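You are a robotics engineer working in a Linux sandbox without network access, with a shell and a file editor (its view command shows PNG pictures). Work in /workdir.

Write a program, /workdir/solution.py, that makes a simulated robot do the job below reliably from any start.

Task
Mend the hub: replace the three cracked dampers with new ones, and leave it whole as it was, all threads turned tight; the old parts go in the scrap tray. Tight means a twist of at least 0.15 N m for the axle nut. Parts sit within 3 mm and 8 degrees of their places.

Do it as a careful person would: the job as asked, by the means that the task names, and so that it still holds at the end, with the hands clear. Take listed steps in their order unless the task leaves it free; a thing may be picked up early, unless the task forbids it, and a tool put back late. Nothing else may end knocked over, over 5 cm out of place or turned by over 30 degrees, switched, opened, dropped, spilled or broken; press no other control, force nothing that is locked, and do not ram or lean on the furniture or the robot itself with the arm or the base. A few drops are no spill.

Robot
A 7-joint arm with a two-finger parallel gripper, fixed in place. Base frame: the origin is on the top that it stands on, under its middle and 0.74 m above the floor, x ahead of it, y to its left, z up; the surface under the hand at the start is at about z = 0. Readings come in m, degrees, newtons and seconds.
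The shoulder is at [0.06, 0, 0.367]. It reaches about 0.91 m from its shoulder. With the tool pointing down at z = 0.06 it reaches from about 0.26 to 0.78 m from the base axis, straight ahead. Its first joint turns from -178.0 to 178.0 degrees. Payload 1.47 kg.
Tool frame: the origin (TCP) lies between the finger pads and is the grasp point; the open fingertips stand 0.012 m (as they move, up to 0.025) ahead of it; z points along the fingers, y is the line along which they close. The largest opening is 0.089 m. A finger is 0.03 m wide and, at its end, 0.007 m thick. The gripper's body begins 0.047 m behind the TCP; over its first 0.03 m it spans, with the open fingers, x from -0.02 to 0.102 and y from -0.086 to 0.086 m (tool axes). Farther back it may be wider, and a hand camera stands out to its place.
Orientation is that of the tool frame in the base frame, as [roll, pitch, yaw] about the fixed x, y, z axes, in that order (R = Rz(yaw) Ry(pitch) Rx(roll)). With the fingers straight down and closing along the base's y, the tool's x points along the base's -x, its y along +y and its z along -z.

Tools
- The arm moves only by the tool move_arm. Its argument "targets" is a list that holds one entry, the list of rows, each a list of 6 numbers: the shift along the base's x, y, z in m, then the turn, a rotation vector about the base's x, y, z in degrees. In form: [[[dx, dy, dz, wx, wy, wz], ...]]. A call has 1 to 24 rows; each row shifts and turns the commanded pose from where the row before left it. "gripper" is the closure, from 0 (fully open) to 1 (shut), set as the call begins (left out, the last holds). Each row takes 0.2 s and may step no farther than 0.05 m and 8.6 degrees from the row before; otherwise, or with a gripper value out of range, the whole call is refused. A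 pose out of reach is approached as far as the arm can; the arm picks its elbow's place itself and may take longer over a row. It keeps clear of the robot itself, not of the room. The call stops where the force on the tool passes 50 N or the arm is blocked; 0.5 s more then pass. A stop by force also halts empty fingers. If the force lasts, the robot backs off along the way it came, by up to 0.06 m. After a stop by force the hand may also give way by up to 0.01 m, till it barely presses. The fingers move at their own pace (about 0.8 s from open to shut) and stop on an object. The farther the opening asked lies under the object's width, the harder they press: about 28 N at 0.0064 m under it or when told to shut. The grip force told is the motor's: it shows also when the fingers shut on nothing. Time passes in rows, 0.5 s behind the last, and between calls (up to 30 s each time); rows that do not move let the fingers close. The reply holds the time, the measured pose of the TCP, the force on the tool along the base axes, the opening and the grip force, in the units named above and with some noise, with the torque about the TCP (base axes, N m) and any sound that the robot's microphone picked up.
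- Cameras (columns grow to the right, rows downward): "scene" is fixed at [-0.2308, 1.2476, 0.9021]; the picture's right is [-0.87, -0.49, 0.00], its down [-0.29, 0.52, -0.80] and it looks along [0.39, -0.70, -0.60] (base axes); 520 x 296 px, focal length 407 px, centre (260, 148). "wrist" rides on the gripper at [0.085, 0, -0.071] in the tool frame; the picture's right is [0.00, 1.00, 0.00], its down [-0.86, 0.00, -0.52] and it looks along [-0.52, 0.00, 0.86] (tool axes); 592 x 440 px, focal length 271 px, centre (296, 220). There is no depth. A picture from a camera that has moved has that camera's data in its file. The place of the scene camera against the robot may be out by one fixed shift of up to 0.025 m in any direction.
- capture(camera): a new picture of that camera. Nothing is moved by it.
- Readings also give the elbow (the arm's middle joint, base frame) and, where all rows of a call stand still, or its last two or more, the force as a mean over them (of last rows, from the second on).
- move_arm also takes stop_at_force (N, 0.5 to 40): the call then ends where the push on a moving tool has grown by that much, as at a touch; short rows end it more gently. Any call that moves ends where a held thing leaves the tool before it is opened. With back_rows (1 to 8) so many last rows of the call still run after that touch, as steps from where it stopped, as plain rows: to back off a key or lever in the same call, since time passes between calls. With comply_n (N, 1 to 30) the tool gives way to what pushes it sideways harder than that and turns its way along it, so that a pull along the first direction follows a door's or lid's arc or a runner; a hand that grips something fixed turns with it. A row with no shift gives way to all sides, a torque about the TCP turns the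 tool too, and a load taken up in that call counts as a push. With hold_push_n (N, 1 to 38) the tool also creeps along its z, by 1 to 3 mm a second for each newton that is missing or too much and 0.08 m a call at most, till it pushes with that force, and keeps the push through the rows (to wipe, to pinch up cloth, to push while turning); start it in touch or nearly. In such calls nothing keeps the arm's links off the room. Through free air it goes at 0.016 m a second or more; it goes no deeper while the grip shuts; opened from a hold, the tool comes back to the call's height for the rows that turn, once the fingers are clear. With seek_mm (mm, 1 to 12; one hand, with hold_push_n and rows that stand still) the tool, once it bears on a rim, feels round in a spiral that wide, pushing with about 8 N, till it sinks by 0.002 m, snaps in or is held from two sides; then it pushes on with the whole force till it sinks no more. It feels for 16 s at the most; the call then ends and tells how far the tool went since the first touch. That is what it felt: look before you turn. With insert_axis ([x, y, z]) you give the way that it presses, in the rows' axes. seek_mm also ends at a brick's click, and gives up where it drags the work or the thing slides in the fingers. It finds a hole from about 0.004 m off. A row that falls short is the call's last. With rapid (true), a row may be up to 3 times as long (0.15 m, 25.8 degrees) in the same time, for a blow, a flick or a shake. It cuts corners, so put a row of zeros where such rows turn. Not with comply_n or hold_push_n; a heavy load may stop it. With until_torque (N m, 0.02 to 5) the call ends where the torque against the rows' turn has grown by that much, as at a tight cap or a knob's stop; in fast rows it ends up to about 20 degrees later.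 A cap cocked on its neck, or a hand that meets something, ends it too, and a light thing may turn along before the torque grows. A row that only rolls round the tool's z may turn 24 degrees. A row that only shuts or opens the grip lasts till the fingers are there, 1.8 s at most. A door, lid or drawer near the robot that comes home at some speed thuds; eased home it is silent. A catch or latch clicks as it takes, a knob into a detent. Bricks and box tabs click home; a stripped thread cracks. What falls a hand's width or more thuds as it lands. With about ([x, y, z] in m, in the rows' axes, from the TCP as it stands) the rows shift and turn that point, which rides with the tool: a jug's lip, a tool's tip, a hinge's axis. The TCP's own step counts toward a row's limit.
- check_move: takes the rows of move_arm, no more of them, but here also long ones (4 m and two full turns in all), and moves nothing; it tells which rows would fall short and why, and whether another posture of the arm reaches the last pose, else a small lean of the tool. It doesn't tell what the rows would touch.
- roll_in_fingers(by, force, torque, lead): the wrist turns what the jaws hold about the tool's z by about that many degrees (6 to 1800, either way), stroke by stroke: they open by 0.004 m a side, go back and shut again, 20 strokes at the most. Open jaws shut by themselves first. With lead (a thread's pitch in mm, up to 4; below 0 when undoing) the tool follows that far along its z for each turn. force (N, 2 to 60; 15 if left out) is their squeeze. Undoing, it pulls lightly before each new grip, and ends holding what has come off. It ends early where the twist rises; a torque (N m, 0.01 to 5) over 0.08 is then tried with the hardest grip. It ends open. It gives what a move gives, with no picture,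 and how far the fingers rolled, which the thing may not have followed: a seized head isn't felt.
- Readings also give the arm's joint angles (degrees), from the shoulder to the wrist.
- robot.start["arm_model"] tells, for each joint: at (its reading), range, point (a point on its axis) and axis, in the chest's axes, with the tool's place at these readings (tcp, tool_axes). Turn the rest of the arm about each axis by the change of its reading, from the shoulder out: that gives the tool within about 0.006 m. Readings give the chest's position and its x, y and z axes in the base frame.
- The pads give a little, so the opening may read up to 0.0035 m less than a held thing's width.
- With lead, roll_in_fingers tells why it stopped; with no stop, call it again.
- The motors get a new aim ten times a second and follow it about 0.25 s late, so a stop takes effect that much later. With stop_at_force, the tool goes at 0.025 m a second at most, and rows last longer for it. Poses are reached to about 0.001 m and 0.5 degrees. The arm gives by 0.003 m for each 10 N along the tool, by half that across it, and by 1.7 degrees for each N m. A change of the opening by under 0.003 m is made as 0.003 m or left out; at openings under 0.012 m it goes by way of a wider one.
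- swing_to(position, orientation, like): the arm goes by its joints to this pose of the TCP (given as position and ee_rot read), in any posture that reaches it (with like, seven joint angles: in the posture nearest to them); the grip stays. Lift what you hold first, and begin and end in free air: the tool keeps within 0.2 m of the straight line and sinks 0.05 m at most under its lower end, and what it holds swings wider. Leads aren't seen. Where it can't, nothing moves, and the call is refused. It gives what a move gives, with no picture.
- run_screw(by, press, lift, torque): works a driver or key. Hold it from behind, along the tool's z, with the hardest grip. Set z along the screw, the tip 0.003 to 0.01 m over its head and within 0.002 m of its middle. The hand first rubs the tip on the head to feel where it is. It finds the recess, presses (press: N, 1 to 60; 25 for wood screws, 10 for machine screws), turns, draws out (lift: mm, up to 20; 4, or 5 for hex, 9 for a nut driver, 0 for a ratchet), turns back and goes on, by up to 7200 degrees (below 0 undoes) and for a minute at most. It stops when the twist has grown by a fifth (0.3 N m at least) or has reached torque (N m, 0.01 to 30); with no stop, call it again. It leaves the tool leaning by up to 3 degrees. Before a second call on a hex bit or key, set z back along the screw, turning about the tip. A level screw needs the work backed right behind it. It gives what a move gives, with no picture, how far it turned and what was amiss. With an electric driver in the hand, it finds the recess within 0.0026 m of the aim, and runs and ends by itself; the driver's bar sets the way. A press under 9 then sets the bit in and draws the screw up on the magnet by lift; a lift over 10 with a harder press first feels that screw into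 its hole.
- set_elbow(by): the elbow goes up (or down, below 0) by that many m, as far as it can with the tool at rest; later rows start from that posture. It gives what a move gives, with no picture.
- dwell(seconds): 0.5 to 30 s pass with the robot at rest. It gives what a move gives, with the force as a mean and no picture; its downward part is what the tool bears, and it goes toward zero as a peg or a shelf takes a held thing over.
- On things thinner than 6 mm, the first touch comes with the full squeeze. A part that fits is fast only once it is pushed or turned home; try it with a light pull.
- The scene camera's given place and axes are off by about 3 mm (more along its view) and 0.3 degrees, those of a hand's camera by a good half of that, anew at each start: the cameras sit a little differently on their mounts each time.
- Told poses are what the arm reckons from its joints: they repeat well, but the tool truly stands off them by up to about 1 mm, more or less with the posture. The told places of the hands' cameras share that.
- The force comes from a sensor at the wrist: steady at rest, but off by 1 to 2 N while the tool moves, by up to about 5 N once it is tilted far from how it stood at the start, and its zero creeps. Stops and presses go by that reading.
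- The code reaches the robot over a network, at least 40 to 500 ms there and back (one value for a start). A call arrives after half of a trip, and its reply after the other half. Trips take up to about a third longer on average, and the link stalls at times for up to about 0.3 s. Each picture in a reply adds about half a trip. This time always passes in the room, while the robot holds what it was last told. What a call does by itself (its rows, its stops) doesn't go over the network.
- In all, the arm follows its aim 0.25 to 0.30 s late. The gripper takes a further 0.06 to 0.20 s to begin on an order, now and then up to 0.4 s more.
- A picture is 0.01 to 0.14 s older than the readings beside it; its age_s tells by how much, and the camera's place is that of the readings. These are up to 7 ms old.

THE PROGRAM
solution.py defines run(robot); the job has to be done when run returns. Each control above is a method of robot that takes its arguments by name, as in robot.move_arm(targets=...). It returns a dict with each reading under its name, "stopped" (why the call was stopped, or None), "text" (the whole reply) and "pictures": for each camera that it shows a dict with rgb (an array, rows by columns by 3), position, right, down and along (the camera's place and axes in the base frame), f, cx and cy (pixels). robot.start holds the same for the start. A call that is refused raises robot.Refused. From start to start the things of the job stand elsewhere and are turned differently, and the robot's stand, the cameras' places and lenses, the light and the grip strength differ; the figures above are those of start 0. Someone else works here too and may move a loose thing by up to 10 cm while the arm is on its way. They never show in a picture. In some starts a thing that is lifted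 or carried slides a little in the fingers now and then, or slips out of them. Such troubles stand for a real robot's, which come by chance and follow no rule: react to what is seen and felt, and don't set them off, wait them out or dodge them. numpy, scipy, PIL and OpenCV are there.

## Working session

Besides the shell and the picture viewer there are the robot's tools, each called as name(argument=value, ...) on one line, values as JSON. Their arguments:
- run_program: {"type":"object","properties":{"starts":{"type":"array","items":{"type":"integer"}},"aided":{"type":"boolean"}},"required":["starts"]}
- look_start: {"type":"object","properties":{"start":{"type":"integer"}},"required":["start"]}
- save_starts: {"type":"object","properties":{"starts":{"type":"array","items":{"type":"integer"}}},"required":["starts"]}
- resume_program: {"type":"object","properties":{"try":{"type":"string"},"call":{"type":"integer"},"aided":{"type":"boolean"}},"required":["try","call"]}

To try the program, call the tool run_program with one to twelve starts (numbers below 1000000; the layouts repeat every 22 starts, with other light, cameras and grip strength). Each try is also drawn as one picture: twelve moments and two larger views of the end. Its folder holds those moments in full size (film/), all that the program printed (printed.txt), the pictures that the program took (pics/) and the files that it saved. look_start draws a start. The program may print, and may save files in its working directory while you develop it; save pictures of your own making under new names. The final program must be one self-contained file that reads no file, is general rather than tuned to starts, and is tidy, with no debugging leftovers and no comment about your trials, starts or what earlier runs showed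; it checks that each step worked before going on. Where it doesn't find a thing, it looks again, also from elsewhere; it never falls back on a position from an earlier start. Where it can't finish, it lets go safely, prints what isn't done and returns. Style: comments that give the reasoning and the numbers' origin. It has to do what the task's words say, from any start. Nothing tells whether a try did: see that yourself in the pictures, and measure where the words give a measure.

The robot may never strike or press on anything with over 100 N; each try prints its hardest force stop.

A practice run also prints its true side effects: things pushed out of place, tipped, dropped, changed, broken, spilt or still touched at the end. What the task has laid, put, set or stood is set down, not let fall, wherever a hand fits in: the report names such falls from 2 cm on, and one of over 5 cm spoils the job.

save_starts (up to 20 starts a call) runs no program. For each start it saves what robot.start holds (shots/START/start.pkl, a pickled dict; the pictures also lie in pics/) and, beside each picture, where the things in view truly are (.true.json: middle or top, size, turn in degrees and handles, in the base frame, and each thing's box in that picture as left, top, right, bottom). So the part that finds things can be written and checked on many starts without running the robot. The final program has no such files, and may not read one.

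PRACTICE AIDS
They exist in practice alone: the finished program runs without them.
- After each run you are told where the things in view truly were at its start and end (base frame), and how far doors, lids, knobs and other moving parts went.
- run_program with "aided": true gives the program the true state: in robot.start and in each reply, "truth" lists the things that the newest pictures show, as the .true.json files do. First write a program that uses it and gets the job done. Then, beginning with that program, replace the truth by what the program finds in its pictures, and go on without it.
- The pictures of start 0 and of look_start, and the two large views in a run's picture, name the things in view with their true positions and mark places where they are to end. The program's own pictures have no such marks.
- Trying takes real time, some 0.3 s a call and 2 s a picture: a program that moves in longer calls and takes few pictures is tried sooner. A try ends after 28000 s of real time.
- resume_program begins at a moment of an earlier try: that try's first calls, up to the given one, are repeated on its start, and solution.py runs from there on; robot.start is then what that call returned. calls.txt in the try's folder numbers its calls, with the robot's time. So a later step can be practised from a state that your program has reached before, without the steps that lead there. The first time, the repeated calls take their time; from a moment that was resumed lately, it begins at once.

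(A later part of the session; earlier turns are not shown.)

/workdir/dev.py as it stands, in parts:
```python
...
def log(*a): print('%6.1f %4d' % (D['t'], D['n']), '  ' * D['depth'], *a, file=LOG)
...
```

run_program(starts=[38,33,32,36], aided=true)

```text
start 38: the program ran to its end; ended at 863 s after 444 calls; force stops 0; side effects: none; picture: runs/027_start38/film.png
truly, at the start (base frame, m): rear hub middle [0.072, 0.534, 0.066], turned 16.0 degrees; rear sprocket middle [0.072, 0.534, 0.077], turned 106.0 degrees; spacer collar middle [0.072, 0.534, 0.106], turned 16.0 degrees; new damper middle [-0.077, 0.307, 0.021], turned 91.0 degrees; new damper middle [-0.003, 0.353, 0.021], turned -82.0 degrees; new damper middle [-0.029, 0.433, 0.021], turned -132.0 degrees; axle nut middle [0.072, 0.534, 0.12], turned 16.0 degrees; hub scrap top [0.255, 0.653, 0.004], turned 39.0 degrees; parts board middle [-0.053, 0.346, 0.005], turned 43.0 degrees
truly, at the end (base frame, m): rear hub middle [0.072, 0.534, 0.066], turned 16.0 degrees; rear sprocket middle [0.221, 0.369, 0.022], turned 96.0 degrees; spacer collar middle [0.253, 0.431, 0.011], turned 36.0 degrees; new damper middle [0.108, 0.526, 0.058], turned -14.0 degrees; new damper middle [0.196, 0.462, 0.018], turned -12.0 degrees; axle nut middle [0.234, 0.165, 0.007], turned 167.0 degrees; cracked damper middle [0.3, 0.662, 0.016], turned 70.0 degrees; cracked damper middle [0.217, 0.647, 0.016], turned 61.0 degrees; cracked damper middle [0.206, 0.612, 0.016], turned 61.0 degrees; hub scrap top [0.255, 0.653, 0.004], turned 39.0 degrees; scrap tray middle [0.255, 0.653, 0.018], turned 39.0 degrees; parts board middle [-0.053, 0.346, 0.005], turned 43.0 degrees; leaflet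 middle [-0.074, 0.701, 0.133], turned 43.0 degrees
STOPPED at step 13 fit a new damper : the jaws missed the new damper
DROP axle nut z155 r136; DROP spacer z150 r97; DROP sprocket z142 r213; 309s #170 confirm: the sprocket is not where it was; DROP new damper z499 r116; DROP new damper z11 r277; 586s #315 travel: the hand was held up on its way; DROP new damper z72 r92; DROP new damper z91 r131; 678s #364 pinch: the jaws missed the new damper; 708s #377 pinch: the jaws missed the new damper; 736s #390 pinch: the jaws missed the new damper; 766s #403 pinch: the jaws missed the new damper; 797s #416 pinch: the jaws missed the new damper; 830s #429 pinch: the jaws missed the new damper; 860s #442 pinch: the jaws missed the new damper

start 33: the program ran to its end; ended at 490 s after 224 calls; force stops 0; side effects: hub old1 was dropped, not set down; picture: runs/027_start33/film.png
truly, at the start (base frame, m): rear hub middle [0.26, 0.339, 0.066], turned -95.0 degrees; rear sprocket middle [0.26, 0.339, 0.077], turned -5.0 degrees; spacer collar middle [0.26, 0.339, 0.106], turned -95.0 degrees; new damper middle [0.243, 0.556, 0.021], turned 117.0 degrees; new damper middle [0.23, 0.627, 0.021], turned 53.0 degrees; new damper middle [0.296, 0.486, 0.021], turned -177.0 degrees; axle nut middle [0.26, 0.339, 0.12], turned -95.0 degrees; hub scrap top [0.209, 0.144, 0.004], turned -93.0 degrees; leaflet middle [0.513, 0.331, 0.133], turned -88.0 degrees; scrap tray middle [0.209, 0.144, 0.018], turned -93.0 degrees
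truly, at the end (base frame, m): rear hub middle [0.26, 0.339, 0.066], turned -95.0 degrees; rear sprocket middle [0.01, 0.535, 0.021], turned 36.0 degrees; spacer collar middle [0.354, 0.225, 0.008], turned -91.0 degrees; new damper middle [0.243, 0.556, 0.021], turned 117.0 degrees; new damper middle [0.23, 0.627, 0.021], turned 53.0 degrees; new damper middle [0.296, 0.486, 0.021], turned -177.0 degrees; axle nut middle [0.101, 0.34, 0.007], turned 23.0 degrees; cracked damper middle [0.234, 0.205, 0.016], turned 80.0 degrees; cracked damper middle [0.228, 0.26, 0.012], turned -95.0 degrees; cracked damper middle [0.238, 0.308, 0.058], turned -125.0 degrees; hub scrap top [0.209, 0.143, 0.004], turned -93.0 degrees; scrap tray middle [0.209, 0.143, 0.018], turned -93.0 degrees; leaflet middle [0.513, 0.331, 0.133], turned -88.0 degrees
STOPPED at step 10 put a cracked damper in the tray : the fingers cannot get at the cracked damper
DROP spacer z142 r150; DROP sprocket z151 r205; DROP cracked damper z213 r117; 402s #206 choose_grasp: the fingers cannot get at the cracked damper; 421s #209 choose_grasp: the fingers cannot get at the cracked damper; 430s #211 choose_grasp: the fingers cannot get at the cracked damper; 438s #213 choose_grasp: the fingers cannot get at the cracked damper; 448s #215 choose_grasp: the fingers cannot get at the cracked damper; 456s #217 choose_grasp: the fingers cannot get at the cracked damper; 465s #219 choose_grasp: the fingers cannot get at the cracked damper; 473s #221 choose_grasp: the fingers cannot get at the cracked damper; 481s #223 choose_grasp: the fingers cannot get at the cracked damper

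start 32: the program ran to its end; ended at 1533 s after 493 calls; force stops 0; side effects: none; picture: runs/027_start32/film.png
truly, at the start (base frame, m): rear hub middle [0.191, -0.486, 0.066], turned 165.0 degrees; rear sprocket middle [0.191, -0.486, 0.077], turned -105.0 degrees; new damper middle [0.313, -0.635, 0.021], turned 115.0 degrees; new damper middle [0.343, -0.756, 0.021], turned 159.0 degrees; new damper middle [0.151, -0.687, 0.018], turned 76.0 degrees; axle nut middle [0.191, -0.486, 0.12], turned 165.0 degrees; hub scrap top [0.002, -0.36, 0.004], turned 137.0 degrees
truly, at the end (base frame, m): rear hub middle [0.191, -0.486, 0.066], turned 165.0 degrees; rear sprocket middle [0.205, -0.276, 0.021], turned -93.0 degrees; spacer collar middle [0.049, -0.538, 0.011], turned -165.0 degrees; new damper middle [0.313, -0.635, 0.021], turned 115.0 degrees; new damper middle [0.343, -0.756, 0.021], turned 159.0 degrees; new damper middle [0.151, -0.687, 0.018], turned 76.0 degrees; axle nut middle [0.32, -0.451, 0.011], turned -69.0 degrees; cracked damper middle [-0.067, -0.562, 0.018], turned -1.0 degrees; cracked damper middle [0.045, -0.401, 0.016], turned -47.0 degrees; cracked damper middle [-0.043, -0.319, 0.018], turned -79.0 degrees; hub scrap top [0.002, -0.36, 0.004], turned 137.0 degrees; scrap tray middle [0.002, -0.36, 0.018], turned 137.0 degrees; leaflet middle [-0.04, -0.749, 0.133], turned 137.0 degrees; parts board middle [0.302, -0.716, 0.005], turned 131.0 degrees
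STOPPED at step 11 put a cracked damper in the tray : the cracked damper is not to be found
DROP axle nut z136 r150; DROP spacer z87 r154; DROP cracked damper z64 r281; DROP cracked damper z143 r112; 464s #239 find: the cracked damper is not to be found; 600s #272 find: the cracked damper is not to be found; 732s #305 find: the cracked damper is not to be found; 877s #342 find: the cracked damper is not to be found; 1014s #375 find: the cracked damper is not to be found; 1136s #404 find: the cracked damper is not to be found; 1256s #433 find: the cracked damper is not to be found; 1377s #462 find: the cracked damper is not to be found; 1501s #491 find: the cracked damper is not to be found

start 36: the program ran to its end; ended at 2153 s after 937 calls; force stops 1, the hardest at 50 N; side effects: none; picture: runs/027_start36/film.png
truly, at the start (base frame, m): rear hub middle [0.239, 0.482, 0.066], turned -65.0 degrees; rear sprocket middle [0.239, 0.482, 0.077], turned 25.0 degrees; spacer collar middle [0.239, 0.482, 0.106], turned -65.0 degrees; new damper middle [0.298, 0.655, 0.021], turned -122.0 degrees; new damper middle [0.278, 0.727, 0.021], turned 132.0 degrees; new damper middle [0.397, 0.62, 0.02], turned 173.0 degrees; axle nut middle [0.239, 0.482, 0.12], turned -65.0 degrees; hub scrap top [0.273, 0.265, 0.004], turned -91.0 degrees; scrap tray middle [0.273, 0.265, 0.018], turned -91.0 degrees
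truly, at the end (base frame, m): rear hub middle [0.239, 0.482, 0.066], turned -65.0 degrees; rear sprocket middle [0.24, 0.482, 0.077], turned 25.0 degrees; spacer collar middle [0.337, 0.435, 0.011], turned -140.0 degrees; axle nut middle [0.116, 0.58, 0.007], turned 84.0 degrees; cracked damper middle [0.273, 0.207, 0.016], turned 59.0 degrees; cracked damper middle [0.274, 0.328, 0.016], turned 87.0 degrees; cracked damper middle [0.268, 0.265, 0.016], turned -101.0 degrees; hub scrap top [0.273, 0.265, 0.004], turned -91.0 degrees; leaflet middle [0.572, 0.457, 0.133], turned -91.0 degrees; scrap tray middle [0.273, 0.265, 0.018], turned -91.0 degrees; parts board middle [0.304, 0.733, 0.005], turned -91.0 degrees
STOPPED at step 16 put the spacer back : the fingers cannot get at the spacer
DROP axle nut z2 r158; DROP spacer z146 r141; 243s #131 pinch: the jaws missed the spacer; DROP sprocket z144 r208; DROP sprocket z12 r187; DROP cracked damper z58 r44; DROP cracked damper z113 r44; 609s #297 confirm: the cracked damper is not where it was; 745s #339 confirm: the cracked damper is not where it was; 837s #369 confirm: the cracked damper is not where it was; 928s #397 confirm: the cracked damper is not where it was; 1018s #425 confirm: the cracked damper is not where it was; 1165s #471 confirm: the cracked damper is not where it was; 1310s #517 confirm: the cracked damper is not where it was; DROP cracked damper z64 r218; DROP new damper z72 r44; 1587s #643 confirm: the new damper is not where it was; 1599s #651 confirm: the new damper is not where it was; 1611s #659 confirm: the new damper is not where it was; 1623s #667 confirm: the new damper is not where it was; 1635s #675 confirm: the new damper is not where it was; 1648s #683 confirm: the new damper is not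 where it was; 1660s #691 confirm: the new damper is not where it was; 1672s #699 confirm: the new damper is
```

```bash
cd /workdir && cat > tmp/lg.sh <<'EOF'
#!/bin/bash
# lg.sh run from to : compact log between call numbers
awk -v a=$2 -v b=$3 '$2>=a && $2<=b' /workdir/runs/$1/log.txt | grep -v " travel$" | grep -v "capture$" | sed -E 's/^ *[0-9.]+ +//; s/  +/ /g; s/ e \[[^]]*\]//; s/ Mz [-0-9.]+//; s/move_arm //; s/ \[0. 0. 0.\]//g; s/stop_at_force/saf/' | cut -c1-${4:-170}
EOF
chmod +x tmp/lg.sh; tmp/lg.sh 027_start38 312 316 260; echo ...; tmp/lg.sh 027_start38 356 378; wc -l tmp/nograsp.txt; grep NONE tmp/nograsp.txt
```

```text
312 is_fitted new damper
312 best_fit (107.5 526.0 45.3 | y-13.4 t0.0) rating 0.75
312 = True (108.0 525.5 46.0 | y-13.5 t0.0) TRUTH d=[-0. -0.5 -0.2] yaw -14.0 tilt 0
312 #### STEP 13 fit a new damper
312 fit_part new damper
312 locate_part new damper
312 take_for_seating new damper
312 pinch new damper
312 choose_grasp new damper 0
312 = (7.5 -0.0 38.0 | y0.0 t180.0) w 0.053
313 . d=1x [ 0. 0. 25.] -> [112.4 523.9 169.7] F [0.0, -0.3, -0.4] w 0.0677 ff 0.1 
314 . swing_to dq=8 q=[132, -6, -33, 153, -6, 33, -174] -> [ -1.7 345.3 170.2] F [0.0, -0.2, -0.3] w 0.0677 ff 0.0 
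315 . d=3x [ 0. 0. -63.] -> [ -1.2 345.4 146.7] F [-0.2, -0.2, -0.1] w 0.0677 ff 0.1 out of reach, approached as far as the arm can: row 2 (row 2: joint 7 at its end (1 is at the shoulder); short by 0.019 m and 0.0 degrees)
315 MISHAP the hand was held up on its way
315 recover
316 . d=2x [ 0. -0.1 30. ] -> [ -1.5 345.8 176.7] F [0.2, 0.2, 0.0] w 0.0677 ff 0.1 
316 fit_part new damper
316 locate_part new damper
316 take_for_seating new damper
316 pinch new damper
316 choose_grasp new damper 0
316 = (7.5 -0.0 38.0 | y0.0 t180.0) w 0.053
...
356 . swing_to dq=0 q=[75, 19, 0, 129, 0, 32, 62] -> [177.6 453.8 129.8] F [0.0, -0.3, 0.1] w 0.016 ff 0.0 
358 . swing_to dq=3 q=[68, 19, 3, 129, -2, 32, -60] -> [209.1 445.4 129.5] F [-0.1, -0.5, -0.4] w 0.016 ff 0.1 
359 best_fit (198.2 473.9 17.9 | y-12.4 t90.4) rating 0.84
359 = True (193.3 450.8 18.3 | y-11.9 t90.0) TRUTH d=[-0.2 0.4 0.3] yaw -12.0 tilt 90
359 take_for_seating new damper
359 pinch new damper
359 choose_grasp new damper 0
359 = (14.9 -15.0 12.0 | y33.9 t90.0) w 0.024
360 . swing_to dq=0 q=[73, 26, 0, 126, 0, 29, 86] -> [199.4 461.9 98.9] F [0.0, -0.3, -0.2] w 0.016 ff 0.1 
361 . gripper=0.55 d=1x -> [199.4 461.8 98.8] F [0.01, -0.28, -0.19] w 0.04 ff 0.0 
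361 confirm new damper
362 best_fit (193.9 450.6 18.3 | y-11.9 t90.0) rating 0.84
362 = (193.9 450.6 18.3 | y-11.9 t90.0) TRUTH d=[0.4 0.2 0.3] yaw -12.0 tilt 90
363 . saf=4.0 d=6x [ 0.6 -0.2 -25. ] -> [200.3 461.6 73.8] F [-0.3, -0.4, -0.3] w 0.04 ff 0.0 
364 . saf=4.0 d=9x [ 0. 0. -35.] -> [200.1 462.6 48.8] F [0.0, -1.1, 2.9] w 0.04 ff 0.6 stopped in row 9: TOUCH as was asked; the commanded pose now lies on the row's lin
364 MISHAP the jaws missed the new damper
364 recover
365 . d=2x [ 0. 0. 30.] -> [199.7 461.6 77.4] F [-0.1, -0.4, -0.1] w 0.04 ff 0.1 
365 fit_part new damper
365 locate_part new damper
365 find new damper
366 . d=1x [ 0. 0. 11.2] -> [199.9 461. 88.6] F [-0.1, -0.6, -0.2] w 0.04 ff 0.1 
367 . swing_to dq=2 q=[71, 12, 3, 116, -1, 51, 1] -> [202.5 485.3 240.5] F [-0.1, -0.3, -0.6] w 0.04 ff 0.0 
368 examine new damper [0.196 0.46 0.012]
369 . swing_to dq=1 q=[74, 20, 1, 128, 0, 32, 62] -> [177.4 455.1 129.7] F [-0.1, -0.4, -0.1] w 0.04 ff 0.0 
371 . swing_to dq=2 q=[69, 20, 3, 129, -2, 32, -60] -> [208.7 446.3 129.8] F [0.2, -0.5, -0.1] w 0.04 ff 0.0 
372 best_fit (198.2 474.2 18.0 | y-12.2 t90.3) rating 0.83
372 = True (193.3 451.0 18.3 | y-11.9 t90.0) TRUTH d=[-0.2 0.6 0.3] yaw -12.0 tilt 90
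372 take_for_seating new damper
372 pinch new damper
372 choose_grasp new damper 0
372 = (14.9 -15.0 12.0 | y33.9 t90.0) w 0.024
373 . swing_to dq=0 q=[73, 26, 0, 126, 0, 29, 85] -> [199.2 462.2 99.1] F [0.1, -0.3, -0.4] w 0.04 ff 0.1 
374 . gripper=0.55 d=1x -> [199.4 462. 99.3] F [0.07, -0.36, -0.24] w 0.04 ff 0.1 
374 confirm new damper
375 best_fit (194.0 450.7 18.3 | y-11.8 t90.0) rating 0.85
375 = (194.0 450.7 18.3 | y-11.8 t90.0) TRUTH d=[0.5 0.3 0.3] yaw -12.0 tilt 90
376 . saf=4.0 d=6x [ 0.7 -0.3 -25. ] -> [200.6 462.2 74.3] F [0.0, 0.0, -0.1] w 0.04 ff 0.0 
377 . saf=4.0 d=9x [ 0. 0. -35.] -> [200.5 462.2 50.9] F [0.2, 0.4, 1.0] w 0.04 ff 0.1 stopped in row 9: TOUCH as was asked; the commanded pose now lies on the row's line
377 MISHAP the jaws missed the new damper
377 recover
378 . d=2x [ 0. 0. 30.] -> [200.4 460.8 79.8] F [-0.3, -0.5, -0.2] w 0.04 ff 0.2 
378 fit_part new damper
378 locate_part new damper
378 find new damper
210 tmp/nograsp.txt
1_start7 axle nut r 0.101 z 0.011 tilt 105 gap 0.015 NONE 0s
_start40 cracked damper r 0.099 z 0.018 tilt 90 gap 0.008 NONE 13s
_start40 axle nut r 0.188 z 0.011 tilt 105 gap 0.062 NONE 1s
_start40 cracked damper r 0.093 z 0.014 tilt 90 gap 0.004 NONE 18s
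1_start9 spacer r 0.036 z 0.091 tilt 90 gap 0.004 NONE 57s
_start40 axle nut r 0.164 z 0.011 tilt 105 gap 0.073 NONE 0s
_start40 axle nut r 0.169 z 0.011 tilt 105 gap 0.077 NONE 0s
1_start7 axle nut r 0.035 z 0.091 tilt 105 gap 0.004 NONE 10s
_start40 axle nut r 0.080 z 0.019 tilt 105 gap 0.004 NONE 4s
1_start7 axle nut r 0.119 z 0.011 tilt 105 gap 0.000 NONE 0s
_start40 axle nut r 0.139 z 0.020 tilt 105 gap 0.012 NONE 8s
_start40 cracked damper r 0.308 z 0.018 tilt 90 gap 0.006 NONE 5s
_start40 axle nut r 0.211 z 0.011 tilt 105 gap 0.086 NONE 0s
_start24 cracked damper r 0.116 z 0.012 tilt 0 gap 0.008 NONE 8s
_start40 cracked damper r 0.094 z 0.014 tilt 90 gap 0.005 NONE 8s
_start40 cracked damper r 0.112 z 0.018 tilt 90 gap 0.007 NONE 6s
1_start7 axle nut r 0.138 z 0.011 tilt 105 gap 0.048 NONE 1s
_start40 cracked damper r 0.105 z 0.014 tilt 90 gap 0.002 NONE 8s
_start40 axle nut r 0.038 z 0.091 tilt 105 gap 0.009 NONE 20s
1_start7 axle nut r 0.049 z 0.091 tilt 105 gap 0.009 NONE 20s
_start40 axle nut r 0.108 z 0.011 tilt 105 gap 0.021 NONE 1s
_start40 axle nut r 0.139 z 0.011 tilt 105 gap 0.048 NONE 1s
1_start7 axle nut r 0.098 z 0.011 tilt 105 gap 0.010 NONE 1s
1_start7 axle nut r 0.105 z 0.011 tilt 105 gap 0.018 NONE 0s
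_start40 axle nut r 0.139 z 0.011 tilt 105 gap 0.050 NONE 0s
1_start7 axle nut r 0.104 z 0.011 tilt 105 gap 0.015 NONE 0s
1_start9 spacer r 0.037 z 0.091 tilt 90 gap 0.004 NONE 65s
_start24 cracked damper r 0.100 z 0.018 tilt 90 gap 0.010 NONE 6s
_start40 cracked damper r 0.079 z 0.026 tilt 90 gap 0.001 NONE 13s
```

```bash
cd /workdir && tmp/lg.sh 027_start32 205 239 | grep -v "^[0-9]* \. " | awk '!/best_fit/ || ++n%25==1' | head -30; echo; tmp/lg.sh 027_start36 268 297 | grep -v "^[0-9]* \. " | awk '!/best_fit/ || $1!=p {print; p=$1}' | head -40
```

```text
207 scrap cracked damper
207 locate_tray
209 find_tray (1.5 -359.9 0.0 | y139.1 t0.0) score 1.78
209 locate_part cracked damper
209 find cracked damper
213 examine cracked damper [ 0.082 -0.46 0. ] 0.08
217 best_fit (-18.9 -563.6 46.7 | y-19.2 t102.6) rating 0.29
217 = False (82.1 -459.9 142.9 | y-105.1 t0.5) TRUTH d=[ 37.1 -59. 138.8] yaw -47.0 tilt 0
223 examine cracked damper [ 0.287 -0.632 0.02 ]
227 best_fit (300.4 -629.2 31.8 | y25.2 t89.3) rating 0.13
227 = False (82.1 -459.9 142.9 | y-105.1 t0.5) TRUTH d=[ 37.1 -59. 138.8] yaw -47.0 tilt 0
227 examine cracked damper [ 0.324 -0.746 0.02 ]
231 = False (82.1 -459.9 142.9 | y-105.1 t0.5) 
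231 examine cracked damper [ 0.336 -0.736 0.02 ]
235 = False (82.1 -459.9 142.9 | y-105.1 t0.5) 
235 examine cracked damper [ 0.082 -0.46 0. ] 0.08
239 best_fit (152.2 -459.7 50.5 | y-97.5 t52.2) rating 0.00
239 = False (82.1 -459.9 142.9 | y-105.1 t0.5) TRUTH d=[ 37.1 -59. 138.8] yaw -47.0 tilt 0
239 MISHAP the cracked damper is not to be found
239 recover

269 best_fit (301.5 651.9 6.0 | y154.1 t55.2) rating 0.21
269 = False (235.9 445.7 113.0 | y-95.4 t1.1) TRUTH d=[-0.1 2.5 58.9] yaw -96.0 tilt 81
269 examine cracked damper [0.274 0.712 0.021]
273 best_fit (277.7 728.0 8.9 | y132.7 t1.2) rating 0.22
273 = False (235.9 445.7 113.0 | y-95.4 t1.1) TRUTH d=[-0.1 2.5 58.9] yaw -96.0 tilt 81
273 examine cracked damper [0.236 0.445 0. ] 0.08
279 best_fit (136.2 387.7 2.3 | y146.7 t43.4) rating 0.03
279 = False (235.9 445.7 113.0 | y-95.4 t1.1) TRUTH d=[-0.1 2.5 58.9] yaw -96.0 tilt 81
285 examine cracked damper [0.319 0.637 0.02 ]
289 best_fit (297.8 655.1 8.4 | y-121.8 t1.5) rating 0.20
289 = False (235.9 445.7 113.0 | y-95.4 t1.1) TRUTH d=[-0.1 2.5 58.9] yaw -96.0 tilt 81
289 examine cracked damper [0.236 0.444 0.07 ]
293 best_fit (234.5 431.6 64.3 | y-96.8 t81.4) rating 0.56
293 = True (234.5 433.0 63.4 | y-93.4 t72.4) TRUTH d=[-0.5 1.3 1. ] yaw -96.0 tilt 81
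293 pinch cracked damper
293 choose_grasp cracked damper 0
293 = (20.0 0.0 27.6 | y180.0 t117.6) w 0.053
296 confirm cracked damper
297 best_fit (235.0 432.3 63.4 | y-94.0 t72.4) rating 0.28
297 MISHAP the cracked damper is not where it was
297 recover
```

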